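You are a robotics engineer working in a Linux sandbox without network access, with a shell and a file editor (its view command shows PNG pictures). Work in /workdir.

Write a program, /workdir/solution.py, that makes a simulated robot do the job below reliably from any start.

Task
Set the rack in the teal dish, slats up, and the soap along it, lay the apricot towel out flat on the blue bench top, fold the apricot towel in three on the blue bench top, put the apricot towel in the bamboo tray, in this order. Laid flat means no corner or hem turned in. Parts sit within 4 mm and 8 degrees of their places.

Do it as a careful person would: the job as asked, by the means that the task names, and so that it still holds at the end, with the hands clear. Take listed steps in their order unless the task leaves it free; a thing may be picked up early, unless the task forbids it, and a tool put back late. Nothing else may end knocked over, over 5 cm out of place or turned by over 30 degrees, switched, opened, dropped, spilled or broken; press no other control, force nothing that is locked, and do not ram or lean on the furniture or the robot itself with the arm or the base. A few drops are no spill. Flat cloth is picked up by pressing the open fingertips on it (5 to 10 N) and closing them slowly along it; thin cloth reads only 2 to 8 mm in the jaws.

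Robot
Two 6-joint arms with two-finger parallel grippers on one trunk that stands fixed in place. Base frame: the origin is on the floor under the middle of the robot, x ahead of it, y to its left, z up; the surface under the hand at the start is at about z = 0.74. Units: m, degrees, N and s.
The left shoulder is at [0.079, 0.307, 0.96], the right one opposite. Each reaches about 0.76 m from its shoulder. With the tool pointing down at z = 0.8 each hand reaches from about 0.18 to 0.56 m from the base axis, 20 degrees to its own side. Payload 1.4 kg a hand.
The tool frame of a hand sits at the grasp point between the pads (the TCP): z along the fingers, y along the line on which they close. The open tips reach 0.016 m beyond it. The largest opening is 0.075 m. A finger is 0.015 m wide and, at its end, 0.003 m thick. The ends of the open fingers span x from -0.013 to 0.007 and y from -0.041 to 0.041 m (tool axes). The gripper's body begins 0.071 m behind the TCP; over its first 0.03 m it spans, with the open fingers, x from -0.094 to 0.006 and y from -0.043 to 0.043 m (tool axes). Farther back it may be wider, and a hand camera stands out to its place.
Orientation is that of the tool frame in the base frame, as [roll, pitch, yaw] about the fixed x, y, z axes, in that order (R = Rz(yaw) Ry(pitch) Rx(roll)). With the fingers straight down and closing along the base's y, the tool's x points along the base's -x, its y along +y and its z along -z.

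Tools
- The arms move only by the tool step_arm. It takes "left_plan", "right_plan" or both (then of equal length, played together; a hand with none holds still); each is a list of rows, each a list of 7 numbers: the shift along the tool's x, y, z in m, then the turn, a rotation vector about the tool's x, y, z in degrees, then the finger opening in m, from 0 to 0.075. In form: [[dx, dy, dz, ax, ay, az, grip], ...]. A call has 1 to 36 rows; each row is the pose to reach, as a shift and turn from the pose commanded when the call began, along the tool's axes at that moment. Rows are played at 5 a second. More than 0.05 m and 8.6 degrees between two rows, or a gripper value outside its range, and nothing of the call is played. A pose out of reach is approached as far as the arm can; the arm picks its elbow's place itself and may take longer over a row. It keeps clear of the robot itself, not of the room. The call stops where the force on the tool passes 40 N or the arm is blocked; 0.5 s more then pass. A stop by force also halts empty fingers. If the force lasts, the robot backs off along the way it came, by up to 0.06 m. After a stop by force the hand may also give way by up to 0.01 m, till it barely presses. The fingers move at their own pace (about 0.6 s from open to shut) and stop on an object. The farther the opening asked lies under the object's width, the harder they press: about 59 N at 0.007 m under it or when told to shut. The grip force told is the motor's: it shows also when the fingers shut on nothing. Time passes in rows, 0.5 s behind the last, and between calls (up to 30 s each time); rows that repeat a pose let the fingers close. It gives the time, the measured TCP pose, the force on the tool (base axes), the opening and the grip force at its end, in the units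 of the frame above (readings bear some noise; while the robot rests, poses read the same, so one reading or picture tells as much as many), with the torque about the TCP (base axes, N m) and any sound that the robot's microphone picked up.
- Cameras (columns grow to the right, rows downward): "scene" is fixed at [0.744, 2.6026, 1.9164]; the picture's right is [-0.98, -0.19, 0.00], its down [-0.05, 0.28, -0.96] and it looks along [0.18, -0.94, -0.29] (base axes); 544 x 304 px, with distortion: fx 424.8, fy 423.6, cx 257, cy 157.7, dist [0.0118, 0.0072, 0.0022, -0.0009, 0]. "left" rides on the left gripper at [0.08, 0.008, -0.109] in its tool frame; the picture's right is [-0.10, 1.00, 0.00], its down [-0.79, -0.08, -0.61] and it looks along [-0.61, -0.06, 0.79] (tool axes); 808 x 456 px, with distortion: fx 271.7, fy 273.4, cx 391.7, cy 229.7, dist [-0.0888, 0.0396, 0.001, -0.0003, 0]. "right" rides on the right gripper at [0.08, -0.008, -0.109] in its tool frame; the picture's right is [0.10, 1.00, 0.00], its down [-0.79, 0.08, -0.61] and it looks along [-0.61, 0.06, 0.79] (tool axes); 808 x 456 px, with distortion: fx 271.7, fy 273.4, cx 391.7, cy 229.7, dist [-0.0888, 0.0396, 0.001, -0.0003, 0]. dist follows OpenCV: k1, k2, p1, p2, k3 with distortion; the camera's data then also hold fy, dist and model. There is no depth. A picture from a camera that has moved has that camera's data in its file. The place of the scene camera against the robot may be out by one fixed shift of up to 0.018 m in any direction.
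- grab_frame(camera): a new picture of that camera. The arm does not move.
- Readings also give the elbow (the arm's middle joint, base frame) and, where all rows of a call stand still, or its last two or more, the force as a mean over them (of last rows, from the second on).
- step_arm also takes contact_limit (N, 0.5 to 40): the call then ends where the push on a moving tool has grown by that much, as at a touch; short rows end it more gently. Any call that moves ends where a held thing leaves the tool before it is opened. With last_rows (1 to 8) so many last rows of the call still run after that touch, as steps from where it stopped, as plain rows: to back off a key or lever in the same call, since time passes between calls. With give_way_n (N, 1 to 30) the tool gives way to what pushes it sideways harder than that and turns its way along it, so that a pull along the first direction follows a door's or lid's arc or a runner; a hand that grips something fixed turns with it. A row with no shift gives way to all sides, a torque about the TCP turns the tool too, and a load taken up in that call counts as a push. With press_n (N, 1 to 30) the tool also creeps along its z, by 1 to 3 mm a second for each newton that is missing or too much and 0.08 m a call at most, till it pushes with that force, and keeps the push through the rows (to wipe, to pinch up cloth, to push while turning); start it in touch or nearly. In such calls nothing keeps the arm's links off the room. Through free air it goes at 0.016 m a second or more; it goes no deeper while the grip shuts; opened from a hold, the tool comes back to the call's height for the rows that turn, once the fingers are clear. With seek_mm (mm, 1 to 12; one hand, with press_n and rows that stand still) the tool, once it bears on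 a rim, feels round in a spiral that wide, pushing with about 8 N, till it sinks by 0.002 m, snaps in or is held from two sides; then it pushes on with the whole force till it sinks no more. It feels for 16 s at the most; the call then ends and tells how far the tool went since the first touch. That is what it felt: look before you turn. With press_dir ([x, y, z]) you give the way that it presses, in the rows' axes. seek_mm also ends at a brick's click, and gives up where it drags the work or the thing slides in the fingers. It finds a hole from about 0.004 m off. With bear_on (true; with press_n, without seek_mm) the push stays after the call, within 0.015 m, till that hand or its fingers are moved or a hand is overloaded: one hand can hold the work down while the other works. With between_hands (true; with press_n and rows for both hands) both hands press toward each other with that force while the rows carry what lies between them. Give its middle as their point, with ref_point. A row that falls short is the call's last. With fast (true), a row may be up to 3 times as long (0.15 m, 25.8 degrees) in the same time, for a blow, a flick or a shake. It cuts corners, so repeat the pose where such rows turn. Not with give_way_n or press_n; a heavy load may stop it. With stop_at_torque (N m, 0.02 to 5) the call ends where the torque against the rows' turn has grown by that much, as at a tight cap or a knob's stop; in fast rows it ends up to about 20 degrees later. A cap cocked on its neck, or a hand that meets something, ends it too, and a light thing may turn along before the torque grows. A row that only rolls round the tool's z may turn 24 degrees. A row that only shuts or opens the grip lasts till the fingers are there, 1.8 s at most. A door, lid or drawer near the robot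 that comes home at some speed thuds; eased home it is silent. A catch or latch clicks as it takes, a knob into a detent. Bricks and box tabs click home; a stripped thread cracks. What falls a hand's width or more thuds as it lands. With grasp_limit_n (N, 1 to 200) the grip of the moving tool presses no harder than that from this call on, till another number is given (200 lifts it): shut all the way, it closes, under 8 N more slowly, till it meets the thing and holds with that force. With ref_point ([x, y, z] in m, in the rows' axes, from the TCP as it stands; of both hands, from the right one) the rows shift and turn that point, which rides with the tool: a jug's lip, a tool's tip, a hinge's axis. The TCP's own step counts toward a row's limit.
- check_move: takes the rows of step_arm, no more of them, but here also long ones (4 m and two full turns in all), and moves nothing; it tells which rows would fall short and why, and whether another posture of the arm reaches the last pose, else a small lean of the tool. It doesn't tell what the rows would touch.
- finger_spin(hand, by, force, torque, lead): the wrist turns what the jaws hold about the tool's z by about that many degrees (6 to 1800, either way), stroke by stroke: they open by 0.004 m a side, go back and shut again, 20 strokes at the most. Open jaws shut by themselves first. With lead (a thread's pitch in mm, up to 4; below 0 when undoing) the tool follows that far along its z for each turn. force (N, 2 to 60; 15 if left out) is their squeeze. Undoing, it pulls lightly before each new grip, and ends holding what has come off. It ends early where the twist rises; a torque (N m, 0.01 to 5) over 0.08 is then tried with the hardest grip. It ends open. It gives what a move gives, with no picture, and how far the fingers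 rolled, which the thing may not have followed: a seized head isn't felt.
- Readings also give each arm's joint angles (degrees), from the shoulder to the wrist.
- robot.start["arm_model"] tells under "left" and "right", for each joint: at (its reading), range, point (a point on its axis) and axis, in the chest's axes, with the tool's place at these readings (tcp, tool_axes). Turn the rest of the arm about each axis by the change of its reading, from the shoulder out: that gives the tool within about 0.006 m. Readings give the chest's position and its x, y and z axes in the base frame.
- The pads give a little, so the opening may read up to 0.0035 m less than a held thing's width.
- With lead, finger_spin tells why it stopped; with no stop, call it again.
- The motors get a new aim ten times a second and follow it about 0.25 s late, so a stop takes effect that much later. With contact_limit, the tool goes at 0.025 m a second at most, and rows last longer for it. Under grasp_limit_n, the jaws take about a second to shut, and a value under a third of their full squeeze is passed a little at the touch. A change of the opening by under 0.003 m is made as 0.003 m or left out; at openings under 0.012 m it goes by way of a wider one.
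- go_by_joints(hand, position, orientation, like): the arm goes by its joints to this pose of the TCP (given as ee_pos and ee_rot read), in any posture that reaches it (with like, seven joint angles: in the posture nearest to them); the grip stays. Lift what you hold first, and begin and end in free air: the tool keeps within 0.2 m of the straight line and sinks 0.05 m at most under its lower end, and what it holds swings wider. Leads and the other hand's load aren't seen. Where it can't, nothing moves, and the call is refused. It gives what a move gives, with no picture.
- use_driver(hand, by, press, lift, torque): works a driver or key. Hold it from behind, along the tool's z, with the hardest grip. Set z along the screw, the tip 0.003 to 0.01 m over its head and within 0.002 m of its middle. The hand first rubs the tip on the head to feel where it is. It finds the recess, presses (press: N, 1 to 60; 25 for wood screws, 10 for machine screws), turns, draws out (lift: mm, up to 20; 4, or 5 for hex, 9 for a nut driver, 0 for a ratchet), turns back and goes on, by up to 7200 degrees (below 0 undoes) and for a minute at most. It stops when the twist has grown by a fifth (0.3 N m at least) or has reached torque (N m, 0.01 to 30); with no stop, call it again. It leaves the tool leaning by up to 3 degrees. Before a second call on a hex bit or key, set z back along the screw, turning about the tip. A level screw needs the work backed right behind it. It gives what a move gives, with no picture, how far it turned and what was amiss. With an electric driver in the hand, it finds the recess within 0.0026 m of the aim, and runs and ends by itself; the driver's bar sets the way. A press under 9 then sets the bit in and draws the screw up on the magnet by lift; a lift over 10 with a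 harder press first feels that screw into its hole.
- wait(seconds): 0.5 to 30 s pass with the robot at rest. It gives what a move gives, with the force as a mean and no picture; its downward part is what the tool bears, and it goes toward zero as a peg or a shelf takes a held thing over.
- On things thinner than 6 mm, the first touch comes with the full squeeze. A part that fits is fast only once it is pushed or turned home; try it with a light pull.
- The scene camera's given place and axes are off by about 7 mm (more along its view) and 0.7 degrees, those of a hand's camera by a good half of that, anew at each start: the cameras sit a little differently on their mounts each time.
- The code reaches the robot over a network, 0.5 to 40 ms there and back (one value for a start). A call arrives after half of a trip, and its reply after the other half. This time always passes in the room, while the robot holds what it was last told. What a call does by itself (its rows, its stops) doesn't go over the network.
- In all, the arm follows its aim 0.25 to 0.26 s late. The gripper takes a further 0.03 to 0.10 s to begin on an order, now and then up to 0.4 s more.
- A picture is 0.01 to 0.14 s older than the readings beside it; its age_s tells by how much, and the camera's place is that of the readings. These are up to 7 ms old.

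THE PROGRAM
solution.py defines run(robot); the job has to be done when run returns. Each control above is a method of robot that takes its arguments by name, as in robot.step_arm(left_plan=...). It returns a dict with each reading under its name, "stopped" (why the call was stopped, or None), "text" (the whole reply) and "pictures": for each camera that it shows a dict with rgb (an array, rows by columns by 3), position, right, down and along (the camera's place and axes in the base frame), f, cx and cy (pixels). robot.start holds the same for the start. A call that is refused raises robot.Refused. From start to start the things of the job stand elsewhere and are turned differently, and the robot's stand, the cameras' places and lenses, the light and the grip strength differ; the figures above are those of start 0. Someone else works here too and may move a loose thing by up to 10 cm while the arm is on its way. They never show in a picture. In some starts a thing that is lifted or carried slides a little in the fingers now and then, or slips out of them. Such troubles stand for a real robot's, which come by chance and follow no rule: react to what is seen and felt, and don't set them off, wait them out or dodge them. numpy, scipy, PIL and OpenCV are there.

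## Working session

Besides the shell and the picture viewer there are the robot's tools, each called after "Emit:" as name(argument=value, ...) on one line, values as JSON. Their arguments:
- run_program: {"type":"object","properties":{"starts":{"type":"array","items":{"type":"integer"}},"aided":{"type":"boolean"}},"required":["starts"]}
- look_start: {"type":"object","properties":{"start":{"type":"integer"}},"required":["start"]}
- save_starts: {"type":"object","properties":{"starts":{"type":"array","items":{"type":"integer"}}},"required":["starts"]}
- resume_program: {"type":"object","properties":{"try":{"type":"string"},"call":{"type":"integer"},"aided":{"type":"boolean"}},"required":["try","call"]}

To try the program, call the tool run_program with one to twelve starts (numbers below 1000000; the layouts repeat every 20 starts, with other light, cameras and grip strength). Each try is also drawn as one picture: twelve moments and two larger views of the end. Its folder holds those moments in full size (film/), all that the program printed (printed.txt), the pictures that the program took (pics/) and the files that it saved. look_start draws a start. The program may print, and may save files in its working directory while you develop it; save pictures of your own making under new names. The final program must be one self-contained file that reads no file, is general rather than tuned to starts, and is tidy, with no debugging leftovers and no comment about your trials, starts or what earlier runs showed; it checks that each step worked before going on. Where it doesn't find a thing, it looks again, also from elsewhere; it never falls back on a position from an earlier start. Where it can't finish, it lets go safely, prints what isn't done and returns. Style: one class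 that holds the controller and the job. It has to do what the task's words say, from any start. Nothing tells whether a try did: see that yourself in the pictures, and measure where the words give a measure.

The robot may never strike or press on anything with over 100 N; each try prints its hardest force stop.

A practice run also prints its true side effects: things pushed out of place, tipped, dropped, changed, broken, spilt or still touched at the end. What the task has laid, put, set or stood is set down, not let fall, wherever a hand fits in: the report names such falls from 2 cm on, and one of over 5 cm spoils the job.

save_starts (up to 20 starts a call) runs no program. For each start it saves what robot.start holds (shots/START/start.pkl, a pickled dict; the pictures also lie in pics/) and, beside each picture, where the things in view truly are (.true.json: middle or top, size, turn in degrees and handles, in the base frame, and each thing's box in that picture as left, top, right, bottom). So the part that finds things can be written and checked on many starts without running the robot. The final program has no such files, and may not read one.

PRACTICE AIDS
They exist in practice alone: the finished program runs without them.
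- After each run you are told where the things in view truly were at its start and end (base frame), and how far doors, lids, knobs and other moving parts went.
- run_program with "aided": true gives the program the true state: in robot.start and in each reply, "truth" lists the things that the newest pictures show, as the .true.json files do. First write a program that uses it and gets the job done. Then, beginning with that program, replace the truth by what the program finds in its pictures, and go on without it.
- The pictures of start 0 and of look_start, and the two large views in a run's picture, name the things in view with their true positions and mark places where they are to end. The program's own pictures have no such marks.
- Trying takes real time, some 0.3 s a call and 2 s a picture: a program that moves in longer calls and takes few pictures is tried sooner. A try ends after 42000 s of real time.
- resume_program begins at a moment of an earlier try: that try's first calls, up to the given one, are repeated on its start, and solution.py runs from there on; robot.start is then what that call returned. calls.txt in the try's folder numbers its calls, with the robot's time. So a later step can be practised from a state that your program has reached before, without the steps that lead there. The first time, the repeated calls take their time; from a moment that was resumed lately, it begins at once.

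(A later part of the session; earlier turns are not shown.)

```bash
cd /workdir/dev; cat part3_parts.py
```

```text
    # ------------------------------------------------------------------ finding things

    def survey(self):
        """Look over the bench from several postures, so that both arms are modelled."""
        for x, y, z, yaw in ((0.32, 0.22, 0.99, -10), (0.42, 0.27, 0.97, -75), (0.36, 0.16, 0.92, 20)):
            self.follow({hand: [(np.array([x, 0.04 + y * SIDE[hand], z]), facing(yaw * SIDE[hand]), OPEN)]
                         for hand in HANDS}, hold=1)
            if "bench" not in self.found:
                self.place_bench([self.take_view(hand) for hand in HANDS])
            for hand in HANDS:
                self.look(hand)

    def park(self, hands):
        """Take hands up and out of the way."""
        hands = [hand for hand in hands if np.linalg.norm(self.pose(hand)[0] - self.rest_pose(hand)[0]) > 0.03]
        if hands:
            self.rise(hands, 0.12)
            self.follow({hand: [(*self.rest_pose(hand), None)] for hand in hands})

    def lookouts(self, first):
        """Pictures of the bench from one place after another, beginning with the given hand."""
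        for x, y, z, yaw, tilt in ((0.33, 0.13, 0.95, -10, 0), (0.42, 0.3, 0.98, -60, 10), (0.3, 0.3, 0.99, 15, 5),
                                   (0.5, 0.1, 0.98, -25, 25), (0.26, 0.05, 0.93, -30, 0), (0.55, 0.35, 0.98, 10, 25)):
            for hand in (first, OTHER[first]):
                self.park([OTHER[hand]])
                self.rise([hand], 0.12)
                self.move(hand, np.array([x, y * SIDE[hand], z]), facing(yaw * SIDE[hand], tilt), hold=1)
                yield self.look(hand)

    def find(self, name, hand):
        """Look from place to place until a thing that stands on the bench is seen."""
        if not any(name in view.seen for view in self.lookouts(hand)):
            raise RuntimeError(f"the {name} is not to be seen")

    # ------------------------------------------------------------------ rack and soap

    def place_of(self, name):
        """Where a part belongs."""
        place, axes = self.thing("dish")
        return at(place + axes @ self.rack_offset * (0.5 if name == "soap" else 0.0), SEAT[name]), axes

    @staticmethod
    def grasp_pose(pose, flip, tilt, above=0.0):
        """TCP pose for taking a part by its long sides."""
        axes = pose[1] @ facing(flip, tilt)
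        return pose[0] + GRASP_HEIGHT * pose[1][:, 2] + [0, 0, above] - axes @ TIP, axes

    @staticmethod
    def righted(pose, like, steepest=0.0):
        """A part's pose with no lean to its side, and at most that slope lengthwise; it points the same way as like."""
        along = pose[1][:, 0] * np.copysign(1, pose[1][:, 0] @ like[1][:, 0])
        pitch = -np.degrees(np.arcsin(np.clip(along[2], -steepest, steepest)))
        axes = rot(2, heading(along)) @ rot(1, pitch if abs(pitch) > 6 else 0.0)
        return pose[0] + 0.012 * (pose[1][:, 2] - axes[:, 2]), axes

    def plan_carry(self, source, target):
        """The hand, the flips at both ends and the tilt that best reach both poses, or None."""
        options = []
        for hand in HANDS:
            for tilt in (0, 8, -8, 16, 24, 32):
                ends = [max((min(self.slack(hand, *self.grasp_pose(pose, flip, tilt, above)) for above in (0.0, 0.06)), flip)
                            for flip in (0, 180)) for pose in (source, target)]
                room = min(ends[0][0], ends[1][0])
                if room > 3:
                    options.append((min(room, 18) - 0.3 * abs(tilt) - 20 * (hand == self.missed_with), hand, ends[0][1], ends[1][1], tilt))
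        return max(options)[1:] if options else None

    def distance(self, name, points):
        """How far points lie outside a thing, seen from above."""
        place, axes = self.thing(name)
        beyond = np.abs((points - place) @ axes)[..., :2] - np.array(SIZE[name][:2]) / 2
        return np.linalg.norm(np.maximum(beyond, 0), axis=-1) + np.minimum(beyond.max(-1), 0)

    def room_for_part(self, spot, source):
        """Whether a part that comes from source can be set down at a spot."""
        others = [name for name in self.on_bench if name in STANDING or np.linalg.norm(self.thing(name)[0] - source) > 0.01]
        return self.distance("bench", spot) < -0.06 and all(self.distance(name, spot) > 0.07 for name in others)

    def halfway(self, source, target):
        """A free spot on the bench from which a part can be carried on, where no single carry does it."""
        near = self.thing("bench")[0][0] - SIZE["bench"][0] / 2
        spots = [(at((x, y), 0.0), rot(2, yaw)) for x in np.arange(near + 0.07, 0.62, 0.03)
                 for y in self.thing("bench")[0][1] + np.arange(-0.2, 0.16, 0.03) for yaw in (0, 45, 90, 135)]
        for spot in sorted(spots, key=lambda spot: np.linalg.norm(spot[0] - [0.4, 0.0, TOP])):
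            if self.room_for_part(spot[0], source[0]) and self.plan_carry(source, spot) and self.plan_carry(spot, target):
                return spot
        raise RuntimeError("a part is out of reach")

    def part_seen(self, view, name):
        """A part's pose in the picture: on the bench, in or on the dish, or as it has fallen."""
        if name in view.seen:
            return self.thing(name)
        beside = view.mask["bench"] | view.mask["dish"] | (view.mask["wood"] & (name == "soap"))
        match = self.track(view, name, self.place_of(name), [12, 12, 4, 8, 8, 8], beside, margin=24)
        if match and name == "soap" and match.pose[1][2, 2] > np.cos(np.radians(9)):
            # Its round edges let a slight lean pass for a shift; on the rack it can't lean.
            level = self.track(view, name, self.place_of(name), [12, 12, 0.3, 0, 0, 8], beside, margin=24)
            if level and level.flaw < 0.2 and self.sits(name, level.pose, 0.012, 30):
                return level.pose
        if match is None or match.agreeing < 0.75 * len(match.rays):
            match = self.search(view, name, SEAT[name], beside) or match
        if match is None or self.distance("dish", match.pose[0]) > 0.02:
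            match = self.search(view, name)
        if match is None or match.flaw > 0.04:
            fallen = self.search(view, name, 0.01, beside, fallen=True)
            if fallen and fallen.flaw < (0.25 * match.flaw if match else 0.1):
                return fallen.pose
        return match.pose if match and match.doubt[:2].max() < 2.5 else None

    def pick(self, name, source, target):
        """Take a part up. Gives the hand that tried, and the part's pose in its tool frame or None."""
        opening, source = SIZE[name][1] + 0.016, self.righted(source, source)
        for _ in range(6):
            plan = self.plan_carry(source, target) or self.plan_carry(source, self.halfway(source, target))
            hand, flip, _, tilt = plan
            hover = self.grasp_pose(source, flip, tilt, 0.035)
            self.park([OTHER[hand]])
            if self.stride(self.pose(hand), hover, 0.02, 12) > 1:
                self.rise([hand], 0.08)
                self.move(hand, hover[0] + [0, 0, 0.04], hover[1], opening)
            self.move(hand, *hover, opening, pace=0.025, hold=1)
            seen = self.part_seen(self.look(hand), name)
            if seen is None:
                return hand, None
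            expected, source = source, self.righted(seen, source, 0.7)
            if not self.plan_carry(source, source):
                source = self.righted(seen, source)
            if self.stride(expected, source, 0.008, 9) < 1:
                break
        else:
            return hand, None
        gap, roll = self.distance("dish", source[0]), abs(seen[1][2, 1])
        if (roll < 0.3 or gap < 0.003) and self.close_on(hand, name, source, flip, tilt, 0.003 + 0.012 * roll):
            (place, axes), half = self.pose(hand), 0.012 * source[1][:, 2]
            inside = axes.T @ (source[0] + half - place) * [1, 0, 1] - axes.T @ half
            self.on_bench.discard(name)
            self.move(hand, place + [0, 0, TOP + CARRY_HEIGHT - source[0][2] + 0.04 * abs(source[1][2, 0])], axes)
            return hand, (inside, facing(flip, tilt).T)
        self.set_grip([hand], OPEN, 3)
        self.rise([hand], 0.08)
        if gap > 0.003 and (roll > 0.3 or gap < 0.04 or np.hypot(*source[0][:2]) < 0.26):
            self.slide_clear(hand, name, seen)
        return hand, None

    def close_on(self, hand, name, source, flip, tilt, within):
        """Go down round a part and shut the jaws, if the hand gets that near to its grasp; tells whether it has the part."""
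        grasp = self.grasp_pose(source, flip, tilt)
        self.settle(hand, *self.grasp_pose(source, flip, tilt, 0.016), 0.002, 3)
        if np.linalg.norm((self.pose(hand)[0] - grasp[0])[:2]) < 0.006 and not self.move(hand, *grasp, pace=0.006, contact_limit=8):
            self.settle(hand, *grasp, 0.0008, 4)
        if np.linalg.norm((self.pose(hand)[0] - grasp[0]) * [0.6, 0.6, 1]) > within:
            return False
        self.set_grip([hand], 0.0, 6, grasp_limit_n=25)
        return self.holds(hand, name)

    def slide_clear(self, hand, name, pose):
        """Slide a part that the gripper can't get round clear of the trunk and other things, with the fingertips pressed on it.

        One that stands on its edge is drawn crosswise, so that it comes to lie flat.
        """
        points, along = SHAPE[name] @ pose[1].T + pose[0], heading(pose[1][:, 0])
        top = np.r_[points.mean(0)[:2], points[:, 2].max()]

        def worth(way):
            end = top + 0.05 * rot(2, way)[:, 0]
            gaps = [self.distance(other, end) for other in (self.on_bench & self.found) - {name}]
            return min(0.06, np.hypot(*end[:2]) - 0.21, -self.distance("bench", end), *gaps) + 0.02 * abs(np.sin(np.radians(way - along)))

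        shift = 0.05 * rot(2, max(range(0, 360, 15), key=worth))[:, 0]
        easy = self.pinch_pose(hand, top, along) if np.hypot(*top[:2]) > 0.26 else None
        axes = easy[1] if easy else facing(0.0, -5)
        self.follow({hand: [(top + [0, 0, up] - axes @ TIP, axes, 0.025) for up in (0.04, 0.006)]}, pace=0.02)
        for slide in (0.0, 1.0):
            self.press(hand, [0.025] * 9, 4, slide * shift)
        self.move(hand, self.pose(hand)[0] + [0, 0, 0.07], opening=OPEN)

    def holds(self, hand, name):
        return -0.007 < self.width(hand) - SIZE[name][1] < 0.006

    def held_pose(self, view, name, held):
        """A held part's pose in the tool frame, corrected by the picture."""
        place, axes = view.tool
        beside = view.mask["bench"] | view.mask["dish"] | (view.mask["wood"] & (name == "soap"))
        match = self.track(view, name, (place + axes @ held[0], axes @ held[1]), [10, 2, 3, 1.5, 6, 2], beside, margin=30)
        return held if match is None else (axes.T @ (match.pose[0] - place), axes.T @ match.pose[1])

    def carry_pose(self, hand, held, target, above):
        """TCP pose that has the held part level, that high over the target; a hand that is nearly there isn't turned round."""
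        poses = []
        for flip in (0, 180):
            axes = target[1] @ rot(2, flip) @ held[1].T
            poses.append((target[0] + [0, 0, above] - axes @ held[0], axes))
        return max(poses, key=lambda pose: self.slack(hand, *pose) + 25 * (self.stride(self.pose(hand), pose, 0.06, 30) < 1))

    def put(self, hand, name, held, spot=None):
        """Carry the held part to its place, or to a spot on the bench, and set it down."""
        clear = 0.018 if name == "rack" else 0.01
        above, trims, checks = clear, 0, 0
        for _ in range(14):
            target = spot or self.place_of(name)
            far = np.linalg.norm((self.tip(hand) - target[0])[:2]) > 0.018
            if far:
                above = clear
            goal = self.carry_pose(hand, held, target, TOP + CARRY_HEIGHT - target[0][2] if far else above)
            if self.slack(hand, *goal) < (-8 if spot else 0):
                spot = self.halfway_in_hand(hand, held)
                continue
            if far:
                self.rise([hand], CARRY_HEIGHT + GRASP_HEIGHT)
                self.move(hand, *goal, pace=0.025, hold=1)
            else:
                self.settle(hand, *goal, *((0.0015, 2) if above == clear else (0.0008, 4)))
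            if not self.holds(hand, name):
                break
            view = self.look(hand)
            held = self.held_pose(view, name, held)
            if not spot and "dish" not in view.seen and checks < 2:
                self.rise([hand], 0.1 + 0.03 * checks)
                self.look(hand)
                above, checks = clear, checks + 1
                continue
            target = spot or self.place_of(name)
            off = self.carry_pose(hand, held, target, above)[0] - self.pose(hand)[0]
            if far or np.linalg.norm(off) > (0.004 if above == clear else 0.006):
                above = clear
            elif above == clear:
                place, axes = self.carry_pose(hand, held, target, 0.0)
                low = np.clip(0.0 if spot else TOP + RIM_CLEAR - (place + axes @ TIP)[2], 0.0015, 0.008)
                self.settle(hand, *self.carry_pose(hand, held, target, clear - 0.003), 0.001, 4)
                self.settle(hand, *self.carry_pose(hand, held, target, max(low, 0.005)), 0.0012, 2)
                if self.pose(hand)[0][2] < place[2] + low + 0.0075:
                    above = low
            elif np.hypot(*off[:2]) < 0.0012 + 0.0003 * trims:
                break
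            else:
                trims += 1
        else:
            self.lower_part(hand)
        self.release_part(hand, name)

    def release_part(self, hand, name):
        """Open the hand and draw it up; where the dish's wall keeps it from opening, a little higher."""
        for _ in range(4):
            self.set_grip([hand], SIZE[name][1] + 0.01, 3)
            if self.width(hand) < SIZE[name][1] + 0.007:
                self.set_grip([hand], SIZE[name][1] + 0.01, 2)
            if self.width(hand) > SIZE[name][1] + 0.007:
                break
            self.set_grip([hand], 0.0, 4)
            place, axes = self.pose(hand)
            self.settle(hand, place + [0, 0, 0.005], axes, 0.001, 3)
        place = self.pose(hand)[0]
        self.follow({hand: [(place + [0, 0, 0.02], None, None), (place + [0, 0, 0.045], None, OPEN)]}, pace=0.012, hold=2)

    def lower_part(self, hand):
        """Go straight down with a held part till it touches."""
        for height, limit in ((CARRY_HEIGHT, 20), (0.0, 6), (0.0, 6)):
            drop = self.tip(hand)[2] - TOP - GRASP_HEIGHT - height
            if drop > 0.002:
                self.move(hand, self.pose(hand)[0] - [0, 0, drop], contact_limit=limit)

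    def halfway_in_hand(self, hand, held):
        """A free spot on the bench that the hand reaches with the part as it holds it."""
        place, axes = self.pose(hand)
        spots = [(at(place + rot(2, a)[:, 0] * r, 0.0), rot(2, heading((axes @ held[1])[:, 0])))
                 for r in (0.0, 0.04, 0.08, 0.12, 0.16) for a in range(0, 360, 30)]
        for spot in spots:
            if self.room_for_part(spot[0], place) and self.slack(hand, *self.carry_pose(hand, held, spot, 0.02)) > 3:
                return spot
        raise RuntimeError("no free spot for a part")

    def sits(self, name, pose, within, turned):
        """Whether a part with that pose lies level in its place: in the middle of the dish, the soap also of the rack."""
        place, axes = self.thing("dish")
        off, twist = (pose[0] - at(place, SEAT[name])) @ axes, wrap(heading(pose[1][:, 0]) - heading(axes[:, 0]), 180)
        aside = max(np.hypot(*off[:2]), np.hypot(*(off - self.rack_offset * (name == "soap"))[:2]))
        return abs(off[2]) < 0.0045 and pose[1][2, 2] > np.cos(np.radians(6.5)) and aside < within and abs(twist) < turned

    def rack_astray(self, view, soap, within=0.0032):
        """Whether a picture from over the dish shows the rack out of its place; the soap, at that pose, may hide most of it."""
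        place, axes = self.place_of("rack")
        if "dish" not in view.seen or np.linalg.norm((view.tool[0] - place)[:2]) > 0.05:
            return False
        match = self.track(view, "rack", (place, axes), [12, 12, 1, 1, 1, 8], view.mask["bench"] | view.mask["dish"], margin=24)
        if match is None or match.flaw > 0.15 or match.doubt[:2].max() > 1.6:
            return soap is None or not self.sits("soap", soap, 0.02, 90)
        nearer = unit((view.place - place) * [1, 1, 0])  # with its far end hidden, the rack seems a little nearer than it is
        seeming = np.clip((match.pose[0] - place) @ nearer, 0.0, 0.0013)
        return not self.sits("rack", (match.pose[0] - seeming * nearer, match.pose[1]), within, 6.5)

    def seat(self, name, source=None, astray=False):
        """Bring a part from a pose, if that is known, to its place and check it there; again if it isn't well within the limits.

        Where the rack has gone astray, the soap waits on the bench till the rack is seated anew.
        """
        hand = "right" if name == "rack" else "left"
        for attempt in range(12):
            if "dish" not in self.found:
                self.find("dish", hand)
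            source = source or next(filter(None, (self.part_seen(view, name) for view in self.lookouts(hand))), None)
            if source is None:
                raise RuntimeError(f"the {name} is not to be seen")
            if astray and self.distance("dish", source[0]) > 0.06:
                self.seat("rack", self.place_of("rack"))
                astray = False
            spot = self.halfway(self.righted(source, source), self.place_of(name)) if astray else None
            hand, held = self.pick(name, source, spot or self.place_of(name))
            self.missed_with = None if held else hand
            if held:
                if not spot and self.slack(hand, *self.carry_pose(hand, held, self.place_of(name), 0.02)) <= 0:
                    spot = self.halfway(self.righted(source, source), self.place_of(name))
                self.put(hand, name, held, spot)
            view = self.look(hand)
            source = self.part_seen(view, name) if held else None
            astray = astray or bool(name == "soap" and held and self.rack_astray(view, source, 0.0032 + 0.0001 * attempt))
            if source and not astray and "dish" in view.seen and self.sits(name, source, SEATED[name] + 0.00015 * attempt, 4.5):
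                if name == "rack":
                    place, axes = self.place_of(name)
                    self.rack_offset = axes.T @ (source[0] - place) * [1, 1, 0]
                return
        raise RuntimeError(f"the {name} would not sit in its place")

    def check_parts(self):
        """Look whether the rack and the soap are still in their places; if not, seat them again."""
        for above in (0.05, 0.065, 0.04):
            place = self.place_of("soap")
            hand, flip, _, tilt = self.plan_carry(place, place) or ("left", 0, 0, 24)
            self.make_room(OTHER[hand])
            self.rise([hand], 0.09)
            self.move(hand, *self.grasp_pose(place, flip, tilt, above), OPEN, hold=1)
            view = self.look(hand)
            soap = self.part_seen(view, "soap")
            astray = self.rack_astray(view, soap)
            if soap and not astray and self.sits("soap", soap, 0.0034, 7):
                return
        self.seat("soap", soap, astray)
```

```bash
cd /workdir/dev; cat part0_head.py; cat part5_clothsight.py
```

```text
"""Soap dish and guest towel job for a robot with two soft arms and hand cameras.

The arms' readings are some degrees and millimetres off, so every picture is also used to
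refine a model of each arm and its camera against the bench's edges and the things on it.
All poses in the job are true poses in the base frame; the model turns them into readings.
"""
from types import SimpleNamespace

import cv2
import numpy as np
from scipy.linalg import block_diag
from scipy.spatial.transform import Rotation

HANDS = ("left", "right")
SIDE = {"left": 1, "right": -1}
OTHER = {"left": "right", "right": "left"}

STEPS = ("the rack in the dish", "the soap on the rack", "the towel laid flat", "the towel folded", "the towel in the tray")
PATIENCE = 2600.0  # seconds after which the towel is not laid out anew

# The robot (m, degrees).
SHOULDER = {hand: np.array([0.06, 0.3 * SIDE[hand], 0.96]) for hand in HANDS}
UPPER_ARM, FOREARM, WRIST_DROP, SHOULDER_OUT = 0.264, (0.245, 0.06), 0.074, 0.02
WRIST_TO_TCP = np.array([-0.044, 0.0, -0.1663])
JOINT_LOW = np.array([-148.0, -88.0, 2.0, -88.0, 2.0, -118.0])
JOINT_HIGH = np.array([173.0, 118.0, 175.0, 88.0, 178.0, 118.0])
FRICTION = np.array([0.26, 0.72, 0.35, 0.2, 0.42, 0.31])  # how far each joint trails its aim
FULL_STRETCH, LEAST_BEND = 0.512, 27.0
DOWN = np.diag([-1.0, 1.0, -1.0])
TIP = np.array([-0.002, 0.0, 0.016])  # middle of the fingertips in the tool frame
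FINGER = np.array([[0.007, 0.0, 0.016], [-0.013, 0.0, 0.016], [-0.06, 0.0, -0.06], [0.007, 0.03, -0.06]])
GRIPPER_BODY = np.array([[x, y, -0.064] for x in (-0.094, 0.006) for y in (-0.06, 0.06)])
CAMERA_BODY, CAMERA_CLEAR = np.array([0.087, 0.0, -0.118]), 0.033  # its middle, and how high that stays over things
OPEN = 0.075

# The things: length, width, height (m).
TOP = 0.74
SIZE = {"bench": (0.69, 1.186, 0.036), "dish": (0.104, 0.064, 0.016), "rack": (0.09, 0.05, 0.022),
        "soap": (0.07, 0.044, 0.024), "tray": (0.329, 0.209, 0.02), "basket": (0.2, 0.2, 0.035)}
TOWEL = (0.45, 0.26)
CELL = 0.002  # the grain of charts of the bench
STANDING = {"dish": 0.052, "tray": 0.02, "basket": 0.036}  # heights of what the towel has to keep off
HANG = {hand: np.array([0.52, 0.03 * SIDE[hand]]) for hand in HANDS}  # where each hand lets the towel hang
HANG_HEIGHT = 0.635
SIDEWAYS = {hand: -98.0 * SIDE[hand] for hand in HANDS}  # the roll at which cloth leaves the jaws toward the other hand
GRASP_HEIGHT, CARRY_HEIGHT = 0.0143, 0.042  # fingertips over a part's underside; a carried part over the bench
SEAT = {"rack": 0.004, "soap": 0.026}  # height of each part's underside when it is in its place
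RIM_CLEAR = 0.0203  # how high the fingertips stay, so as not to get wedged in the dish
SEATED = {"rack": 0.0018, "soap": 0.0022}  # how far off a part may be seen, so as to be well within its limit

# What is estimated: for each arm six joint offsets (degrees), the camera's shift (mm) and turn
# (degrees) on its mount, its lens scale (%) and centre (px); for each thing x, y (mm) and turn.
SLOT = {"left": slice(0, 15), "right": slice(15, 30), "bench": slice(30, 33), "dish": slice(33, 36),
        "tray": slice(36, 39), "rack": slice(39, 42), "soap": slice(42, 45), "basket": slice(45, 48)}
SLOTS = 48
ARM_SPREAD = [0.9, 0.9, 0.9, 2.4, 1.5, 1.3, 2.8, 2.8, 2.8, 0.3, 0.3, 0.3, 1.2, 2.0, 2.0]
GRID = np.s_[4::8, 4::8]  # the pixels by which a whole picture is judged
EDGE_NOISE = {"bench": 8.0, "tray": 8.0, "basket": 12.0, "dish": 3.5, "rack": 3.5, "soap": 3.5}  # px
JOINT_PLAY = np.array([0.2, 0.2, 0.2, 0.45, 0.5, 0.45])


def rot(axis, degrees):
    """Rotation matrix about the base's x (0), y (1) or z (2)."""
    c, s = np.cos(np.radians(degrees)), np.sin(np.radians(degrees))
    i, j = (axis + 1) % 3, (axis + 2) % 3
    m = np.eye(3)
    m[i, i], m[i, j], m[j, i], m[j, j] = c, -s, s, c
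    return m


def turn(vector):
    """Rotation matrix of a rotation vector in degrees."""
    return cv2.Rodrigues(np.radians(np.asarray(vector, float)))[0]


def turn_of(matrix):
    """Rotation vector in degrees of a rotation matrix."""
    return Rotation.from_matrix(matrix).as_rotvec(degrees=True)


def unit(v):
    return np.asarray(v, float) / (np.linalg.norm(v) + 1e-12)


def heading(v):
    return float(np.degrees(np.arctan2(v[1], v[0])))


def wrap(degrees, period=360.0):
    return (degrees + period / 2) % period - period / 2


def at(point, height):
    """The point's x and y at a height over the bench top."""
    return np.array([point[0], point[1], TOP + height])


def facing(yaw, tilt=0.0, toward=None):
    """Tool orientation: camera looking along yaw, fingers leaning by tilt toward a heading."""
    toward = yaw if toward is None else toward
    return rot(2, toward) @ rot(1, -tilt) @ rot(2, yaw - toward) @ DOWN


def rounded(length, width, radius, z):
    """Points round a rectangle with rounded corners."""
    a = np.radians(np.arange(4)[:, None] * 90 + np.arange(0, 91, 30))
    x = np.array([[1], [-1], [-1], [1]]) * (length / 2 - radius) + radius * np.cos(a)
    y = np.array([[1], [1], [-1], [-1]]) * (width / 2 - radius) + radius * np.sin(a)
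    return np.c_[x.ravel(), y.ravel(), np.full(x.size, z)]


def block(length, width, low, high):
    return np.array([[i * length / 2, j * width / 2, z] for i in (-1, 1) for j in (-1, 1) for z in (low, high)])


# Points that span each thing's outline, from the middle of its underside (the bench: of its top).
SHAPE = {
    "bench": block(*SIZE["bench"][:2], -SIZE["bench"][2], 0.0),
    "dish": np.vstack([rounded(0.1041, 0.0641, 0.01, 0.014), rounded(0.1019, 0.0606, 0.0085, 0.0034)]),
    "rack": np.vstack([block(0.0892, 0.0496, 0.017, 0.022), block(0.077, 0.042, 0.0, 0.017)]),
    "soap": np.vstack([rounded(0.0696 - 2 * k, 0.0438 - 2 * k, 0.0074 - k, z) for k, dz in
                       ((0.0, 0.007), (0.001, 0.0035), (0.0035, 0.001), (0.0065, 0.0)) for z in (dz, 0.024 - dz)]),
    "basket": np.vstack([rounded(0.2, 0.2, 0.016, z) for z in (0.0, 0.035)]),
    "tray": np.vstack([rounded(0.329, 0.209, 0.012, 0.02), rounded(0.321, 0.201, 0.012, 0.0)]),
}


class BenchJob:
    """The controller, the vision and the job."""

    def __init__(self, robot):
        self.robot = robot
        self.reading = dict(robot.start)
        self.grip = {hand: OPEN for hand in HANDS}
        self.mount = {}
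        for hand in HANDS:
            picture = robot.start["pictures"][hand]
            place, axes = self.read_pose(hand)
            self.mount[hand] = (axes.T @ (picture["position"] - place), axes.T @ self.picture_axes(picture))
        self.state = np.zeros(SLOTS)
        self.covariance = np.diag(np.r_[ARM_SPREAD, ARM_SPREAD, [30.0, 30.0, 0.1], [300.0, 300.0, 90.0] * 5] ** 2)
        self.play = {hand: np.zeros(6) for hand in HANDS}
        self.lead = {hand: np.zeros(6) for hand in HANDS}
        self.bench_colour = {}
        self.found, self.tips_known = set(), set()
        self.on_bench = {"dish", "tray", "basket", "rack", "soap"}
        self.rack_offset = np.zeros(3)
        self.missed_with = None  # the hand that last failed to take a part up
        self.hold = dict.fromkeys(HANDS)  # the towel "anywhere", or a corner that was taken "hanging" or lying "flat"
        self.clamp = dict.fromkeys(HANDS)  # the tool's axes in those of a corner that was taken flat
        self.steps_done = 0


    # ------------------------------------------------------------------ seeing the towel on the bench

    def views_of(self, points, back=0.08, height=0.17, tilt=32.0, sideways=False):
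        """For each hand a picture of the bench around a point, from behind it or from the hand's side."""
        self.rise(list(points), min(height, 0.1))
        ways = {}
        for hand, point in points.items():
            out = (point - SHOULDER[hand]) * [1, 1, 0]
            tip = at(SHOULDER[hand] + unit(out) * min(np.linalg.norm(out) - back, 0.755), height)
            ways[hand] = [(*self.air_pose(hand, tip, tilt, SIDEWAYS[hand] * sideways), OPEN)]
        self.follow(ways, hold=1)
        return [self.look(hand) for hand in points]

    def chart(self, views, height=0.003):
        """The bench from above in cells of CELL: where cloth and bare bench show, and the cloth's outlines, largest first."""
        origin = self.thing("bench")[0][:2] - np.array(SIZE["bench"][:2]) / 2
        shape = (np.array(SIZE["bench"][:2]) / CELL).astype(int)
        points = np.c_[origin + np.indices(shape).reshape(2, -1).T * CELL, np.full(shape.prod(), TOP + height)]
        plain = (np.min([self.distance(name, points) for name in STANDING], 0) > 0.015).reshape(shape)
        beside_basket = (self.distance("basket", points) < 0.02).reshape(shape)
        votes, pale_votes = np.zeros((2, *shape))
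        orange, whitish = np.zeros((2, *shape), bool)
        for view in views:
            pixels = self.project(view, points).reshape(*shape, 2)
            r, g, b = np.moveaxis(self.sample(view.relative, pixels), 2, 0)
            inside = ((pixels > 2) & (pixels < np.array(view.relative.shape[1::-1]) - 3)).all(2)
            towel, bright = (inside & (self.sample(view.mask[name].astype(np.float32), pixels) > 0.5)
                             for name in ("towel", "wood or towel"))
            warm = inside & plain & (r > 1.62 * b) & (r > 1.08 * g) & (g > 1.15 * b) & (r > 0.8)
            bare = inside & (r < 1.62 * b) & (b > 0.3) & (b > 0.8 * g) & ~towel
            pale = inside & (r > 1.2 * b) & (g > 1.04 * b) & (b > 0.5)
            weight = np.linalg.norm(points - view.place, axis=1).reshape(shape) ** -3
            votes += ((towel | warm) * 1.0 - bare) * weight
            pale_votes += ((towel | warm | pale) * 1.0 - (bare & ~pale)) * weight
            orange |= towel | (bright & plain)
            whitish |= inside & (r > 1.12 * b) & (b > 0.6)
        cloth = cv2.morphologyEx((votes > 0).astype(np.uint8), cv2.MORPH_OPEN, np.ones((2, 2), np.uint8))
        between = cv2.morphologyEx(cloth, cv2.MORPH_CLOSE, cv2.getStructuringElement(cv2.MORPH_ELLIPSE, (21, 21))) > 0
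        stripe = (whitish & between) | ((pale_votes > 0) & plain & (cv2.dilate(cloth, np.ones((9, 9), np.uint8)) > 0))
        count, labels = cv2.connectedComponents(cloth | stripe)
        share = np.bincount(labels[orange], minlength=count) / np.bincount(labels.ravel())
        cloth = cv2.morphologyEx(((share > 0.15)[labels] & (labels > 0)).astype(np.uint8), cv2.MORPH_CLOSE, np.ones((3, 3), np.uint8))
        contours = sorted(cv2.findContours(cloth, cv2.RETR_EXTERNAL, cv2.CHAIN_APPROX_NONE)[0], key=cv2.contourArea, reverse=True)
        return SimpleNamespace(views=views, origin=origin, cloth=cloth, bare=((votes < 0) | beside_basket) & (cloth == 0),
                               outlines=[origin + c[:, 0, ::-1] * CELL for c in contours if cv2.contourArea(c) * CELL ** 2 > 0.0012])

    @staticmethod
    def cells(chart, layer, points):
        """A layer of a chart at points; False off the chart."""
        index = np.round((np.atleast_2d(points)[:, :2] - chart.origin) / CELL).astype(int)
        inside = ((index >= 0) & (index < layer.shape)).all(1)
        return inside & (layer[tuple(np.where(inside, index.T, 0))] > 0)

    def fit_corner(self, chart, point, inward):
        """The square wedge near a point and a heading that best fits the cloth: (misfit, apex, heading)."""
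        leg = np.array([[a, b] for a in np.arange(0.014, 0.05, 0.003) for b in (0.002, 0.005, -0.002, -0.005)])
        marks = np.vstack([leg, leg[:, ::-1]])
        shifts = (np.indices((13, 13)).reshape(2, -1).T - 6) * CELL
        fits = []
        for way in inward + np.arange(-20, 21, 4):
            points = point + shifts[:, None] + marks @ rot(2, way - 45)[:2, :2].T
            misfit = (self.cells(chart, chart.cloth, points.reshape(-1, 2)).reshape(len(shifts), -1) != (marks.min(1) > 0)).mean(1)
            fits += [(misfit.min(), point + shifts[misfit == misfit.min()].mean(0), way)]
        return min(fits, key=lambda fit: fit[0])

    def corners_in(self, chart, bare=0.5):
        """Square corners of the cloth with that share of bare bench round them: (place, heading into the cloth, shorter leg)."""
        found, steps = [], np.arange(0.0, 0.1, 0.005)[:, None]
        for outline in chart.outlines:
            ring = np.vstack([outline, outline[:1]])
            marks = np.r_[0, np.cumsum(np.linalg.norm(np.diff(ring, axis=0), axis=1))]
            line = np.stack([np.interp(np.arange(0, marks[-1], CELL), marks, ring[:, k]) for k in range(2)], 1)
            ahead, behind = np.roll(line, -15, 0) - line, np.roll(line, 15, 0) - line
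            sharp = (ahead * behind).sum(1) / (np.linalg.norm(ahead, axis=1) * np.linalg.norm(behind, axis=1) + 1e-9)
            for i in np.flatnonzero((sharp > -0.55) & (sharp >= np.max([np.roll(sharp, k) for k in range(-10, 11)], 0))):
                misfit, apex, inward = self.fit_corner(chart, line[i], heading(unit(ahead[i]) + unit(behind[i])))
                u, v = rot(2, inward - 45)[:2, :2].T
                sides = [[apex + steps * a + aside * b for aside in (0.007, -0.009)] for a, b in ((u, v), (v, u))]
                clear = min(self.cells(chart, chart.bare, outside[:8]).mean() for _, outside in sides)
                legs = [np.argmin(np.r_[(self.cells(chart, chart.cloth, inside) & ~self.cells(chart, chart.cloth, outside))[3:], False]) + 3
                        for inside, outside in sides]
                if misfit < 0.15 and clear > bare:
                    found.append((at(apex, 0.0), wrap(inward), min(legs) * 0.005))
        return found

    @staticmethod
    def same_corner(corners, known, within):
        """Of some corners, the one that lies and points most like a known one; None if none does."""
        alike = [c for c in corners if np.linalg.norm(c[0] - known[0]) < within and abs(wrap(c[1] - known[1])) < 45]
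        return min(alike, key=lambda c: np.linalg.norm(c[0] - known[0]), default=None)

    def edge_near(self, chart, point, outward, on_bench=True):
        """Where the cloth ends, on the line through a point; None if that doesn't show."""
        steps, ends = np.arange(-0.06, 0.06, CELL), []
        for aside in np.arange(-0.04, 0.041, 0.005):
            line = point + aside * np.cross([0, 0, 1], outward) + steps[:, None] * outward
            cloth = np.flatnonzero(self.cells(chart, chart.cloth, line))
            if len(cloth) > 3 and (not on_bench or self.cells(chart, chart.bare, line)[cloth[-1]:cloth[-1] + 5].any()):
                ends.append(steps[cloth[-1]] + CELL / 2)
        return point + np.median(ends) * outward if len(ends) > 3 else None

    @staticmethod
    def measure(chart):
        """The largest piece of cloth in a chart: its span from left to right and its depth, and how true its corners are."""
        if not chart.outlines:
            return None
        outline = chart.outlines[0].astype(np.float32)
        ahead, across, _ = rot(2, wrap(cv2.minAreaRect(outline)[2], 90)).T
        local = outline @ np.array([ahead, across])[:, :2].T
        corners = {(i, j): at(outline[(local @ [i, j]).argmax()], 0.0) for i in (-1, 1) for j in (-1, 1)}
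        low, high = np.percentile(local, [8, 92], axis=0)
        return SimpleNamespace(chart=chart, ahead=ahead, across=across, corners=corners, area=cv2.contourArea(outline),
                               middle=at(np.array([ahead, across]).T @ (low + high) / 2, 0.0),
                               depth=high[0] - low[0], span=high[1] - low[1], extent=np.ptp(local, axis=0),
                               diagonal=min(np.linalg.norm(corners[1, j] - corners[-1, -j]) for j in (-1, 1)))

    def inspect(self, middle, depth, height=0.003):
        """Measure the towel round a point with both hands' cameras: from behind, and from its sides.

        A far corner that is curled under stands up, and from behind it looks as if it lay flat.
        """
        views = self.views_of({hand: middle + [-0.07, 0.16 * SIDE[hand], 0.0] for hand in HANDS}, 0.14, 0.3, 22)
        self.note("inspect0", self.measure(self.chart(views, height)))
        views += self.views_of({hand: middle + [0.3 * depth, 0.2 * SIDE[hand], 0.0] for hand in HANDS}, 0.0, 0.22, 30, True)
        towel = self.measure(self.chart(views, height))
        self.note("inspect", towel)
        return towel
```

```bash
cd /workdir/dev; cat rp.py; cat tl.py; cat /tmp/v2.py; cat clean.sh; cat build.sh; nproc; free -g
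```

```text
"""vision-only replay of a clean run: writes p*.pkl like the harness does, so that relook.load works"""
import sys,pickle,json,glob,os
sys.path.insert(0,'/workdir/dev')
from core import *
from cs import pics
from multiprocessing import Pool
class R:
    def grab_frame(s,camera): return {'pictures':{camera:s.pic}}
def go(run):
    d,calls,g,F=pics(run); F=[f for f in F if not os.path.basename(f).startswith('000')]
    r=R(); r.start=pickle.load(open('/workdir/shots/%s/start.pkl'%run.split('start')[1],'rb')); r.start.pop('truth',None); J=BenchJob(r)
    def feed(f):
        h=os.path.basename(f)[:-4].split('_')[1]; p=json.load(open(f[:-3]+'json')); p['rgb']=cv2.imread(f)[...,::-1].copy(); r.pic=p
        A=J.picture_axes(p)@J.mount[h][1].T
        J.reading[h+'_ee_pos']=np.array(p['position'])-A@J.mount[h][0]; J.reading[h+'_ee_rot']=Rotation.from_matrix(A).as_euler('xyz',degrees=True); return h
    J.place_bench([J.take_view(feed(f)) for f in F[:2]])
    for i,f in enumerate(F[2:]):
        h=feed(f); n=g[i+2][0]
        if i==6: J.on_bench-={'rack','soap'}; J.tips_known=set(HANDS)
        if 'basket' in J.on_bench and i>6 and 'basket' in J.found and np.linalg.norm((J.tip(h)-J.thing('basket')[0])[:2])<.06 and J.tip(h)[2]<.85 and h=='right': last=True
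        else: last=False
        before={k:pickle.loads(pickle.dumps(v)) for k,v in J.__dict__.items() if k not in('robot','reading')}
        before['reading']={k:v for k,v in J.reading.items() if k not in('pictures','text')}
        J.look(h)
        if last: J.on_bench.discard('basket')
        pickle.dump(dict(pic=r.pic,cam=h,job=before,truth={}),open(f'{d}/p{n:03d}_{h}.pkl','wb'))
    return run,J.thing('dish')[0].round(3),J.thing('tray')[0].round(3)
if __name__=='__main__':
    for x in Pool(2).imap(go,[os.path.basename(d) for d in sorted(glob.glob('/workdir/runs/'+sys.argv[1]))]): print(*x,flush=True)
"""tl.py glob: timeline of inspections of clean runs, with top views -> /tmp/tl_RUN_n.png"""
from relook import *
from cs import pics
import os
from multiprocessing import Pool
def top(J,views,mid,h,half=(.19,.28),res=.002):
    X,Y=np.meshgrid(mid[0]+np.arange(half[0],-half[0],-res),mid[1]+np.arange(half[1],-half[1],-res),indexing='ij')
    P=np.c_[X.ravel(),Y.ravel(),np.full(X.size,TOP+h)]; out=np.zeros((X.size,3)); best=np.zeros(X.size)
    for v in views:
        px=J.project(v,P).reshape(*X.shape,2); c=J.sample(v.relative,px).reshape(-1,3)*[140,165,185]
        ok=((px>2)&(px<[805,453])).all(2).ravel()&(J.sample(v.mask['gripper'].astype(np.float32),px).ravel()<.5)
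        w=ok*np.linalg.norm(P-v.place,axis=1)**-3; out[w>best]=c[w>best]; best=np.maximum(best,w)
    return out.reshape(*X.shape,3).clip(0,255).astype(np.uint8)
def go(run):
    d,calls,g,F=pics(run); T=dict(g); H={a[0]:os.path.basename(f)[:-4].split('_')[1][0] for a,f in zip(g,F[3:])}; out=[]; ims=[]
    for n in sorted(T):
        if n<15: continue
        if [H.get(n+k) for k in (0,1,3,4)]==list('lrlr'):
            L=[load(run,n+k) for k in (0,1,3,4)]; J=L[-1][0]; V=[l[1] for l in L]; w=J.measure(J.chart(V)); 
            if w is None: out.append(f'{n} {T[n]:.0f}s none'); continue
            fl=J.lies_flat(w,.94); f=J.measure(J.chart(V,.012)) if w.area<.06 else None
            s=f'{n} {T[n]:.0f}s '+('span %.3f depth %.3f fill %.2f folded %s'%(f.span,f.depth,f.area/f.span/f.depth,J.is_folded(f)) if f else 'share %.3f span %.3f depth %.3f diag %.3f curl %.3f flat %s'%(w.area/np.prod(TOWEL),w.span,w.depth,w.diagonal,J.curl(w),fl))
            out.append(s); im=top(J,V,w.middle,.012 if f else .003); tag=('F+' if J.is_folded(f) else 'F-') if f else '%.3f%s'%(w.area/np.prod(TOWEL),'+' if fl else '-')
        elif [H.get(n+k) for k in (0,2,4)]==list('lll') and n+6 not in T:
            L=[load(run,n+k) for k in (0,2,4)]; J=L[-1][0]; V=[l[1] for l in L]
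            if V[0].tool[0][1]<.25 or V[0].tool[0][2]<.9: continue
            f=J.measure(J.chart(V,.018))
            if f is None: out.append(f'{n} tray none'); continue
            o=max(J.distance('tray',c) for c in f.corners.values())
            out.append(f'{n} {T[n]:.0f}s TRAY span %.3f depth %.3f fill %.2f folded %s out %.3f'%(f.span,f.depth,f.area/f.span/f.depth,J.is_folded(f),o)); im=top(J,V,J.thing('tray')[0],.018); tag='T+' if J.is_folded(f) and o<.008 else 'T-'
        else: continue
        im=np.ascontiguousarray(im[...,::-1]); cv2.putText(im,f'{run[-3:]} {n} {T[n]:.0f}s {tag}',(3,13),0,.45,(0,0,0),3); cv2.putText(im,f'{run[-3:]} {n} {T[n]:.0f}s {tag}',(3,13),0,.45,(0,255,255),1); ims.append(im[:190,:280])
    return run,out,ims
if __name__=='__main__':
    A=[]
    for run,out,ims in Pool(2).imap(go,[os.path.basename(d) for d in sorted(glob.glob('/workdir/runs/'+sys.argv[1]))]):
        print(run); print('\n'.join('   '+o for o in out)); A+=ims
    for k in range(0,len(A),49):
        ims=A[k:k+49]; ims+=[ims[0]*0]*(-len(ims)%7); cv2.imwrite(f'/tmp/z{k//49}.png',np.vstack([np.hstack(ims[i:i+7]) for i in range(0,len(ims),7)]))
from tl import *
ims=[]
for d in sorted(glob.glob('/workdir/runs/'+sys.argv[1])):
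    run=os.path.basename(d); d,calls,g,F=pics(run); N=[a[0] for a in g]; last=-9
    pos={a[0]:(json.load(open(f[:-3]+'json'))['position'],'left' in f) for a,f in zip(g,F[3:])} if (json:=__import__('json')) else 0
    for n in N:
        if n>100 and n-last>8 and all(n+k in pos and pos[n+k][1] and pos[n+k][0][1]>.25 and pos[n+k][0][2]>1.0 for k in (0,2,4)):
            Q=[load(run,n+k) for k in (0,2,4)]; J=Q[-1][0]; V=[q[1] for q in Q]; f=J.measure(J.chart(V,.018))
            if V[0].tool[0][1]<.25 or f is None: continue
            last=n; o=max(J.distance('tray',c) for c in f.corners.values()); p,R=J.thing('tray'); R=rot(2,wrap(heading(R[:,0]),180))
            im=np.ascontiguousarray(top(J,V,p,.018,(.19,.15),.001)[...,::-1]); e=(f.middle-p)@R
            cv2.putText(im,f'{run[-3:]} {n} {f.span:.3f} {f.depth:.3f} out {o*1e3:.0f}',(3,13),0,.45,(0,0,0),1)
            cv2.putText(im,f'off {e[0]*1e3:.0f} {e[1]*1e3:.0f} yaw {wrap(heading(f.ahead)-heading(R[:,0]),90):.0f}',(3,372),0,.45,(0,0,0),1); ims.append(im[:380,:300])
ims+=[ims[0]*0]*(-len(ims)%6); cv2.imwrite('/tmp/z.png',np.vstack([np.hstack(ims[i:i+6]) for i in range(0,len(ims),6)]))
#!/bin/bash
cd /workdir/dev; ./build.sh; grep -v '^ *self\.note(' core.py > ../solution.py
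python3 - <<'P'
import ast,re
s=open('/workdir/solution.py').read(); t=ast.parse(s)
assert 'note(' not in s
names=[n.name for n in ast.walk(t) if isinstance(n,ast.FunctionDef)]
for n in names:
    if len(re.findall(r'\b'+n+r'\b',s))<2: print('unused def',n)
for n in t.body:
    if isinstance(n,ast.Assign):
        for x in ast.walk(n.targets[0]):
            if isinstance(x,ast.Name) and len(re.findall(r'\b'+x.id+r'\b',s))<2: print('unused const',x.id)
for f in ast.walk(t):
    if isinstance(f,ast.FunctionDef):
        st={x.id for x in ast.walk(f) if isinstance(x,ast.Name) and isinstance(x.ctx,ast.Store)}|{a.arg for a in f.args.args}
        ld={x.id for x in ast.walk(f) if isinstance(x,ast.Name) and isinstance(x.ctx,ast.Load)}
        if st-ld-{'_','self'}: print('unused var',f.name,st-ld-{'_','self'})
for a in set(re.findall(r'(?:view|self)\.(\w+)',s)):
    if len(re.findall(r'\b'+a+r'\b',s))<2: print('lone attr',a)
print(len(s.splitlines()),'lines; longest',max(map(len,s.splitlines())))
P
#!/bin/bash
# build.sh [harness main file]  -> ../solution.py ; always writes core.py
cd /workdir/dev
cat part[0-9]*.py > core.py
if [ -n "$1" ]; then cat core.py harness.py $1 > ../solution.py; else cp core.py ../solution.py; fi
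python3 -c "import ast;ast.parse(open('/workdir/solution.py').read())"
2
               total        used        free      shared  buff/cache   available
Mem:               3           0           3           0           0           3
Swap:              0           0           0
```

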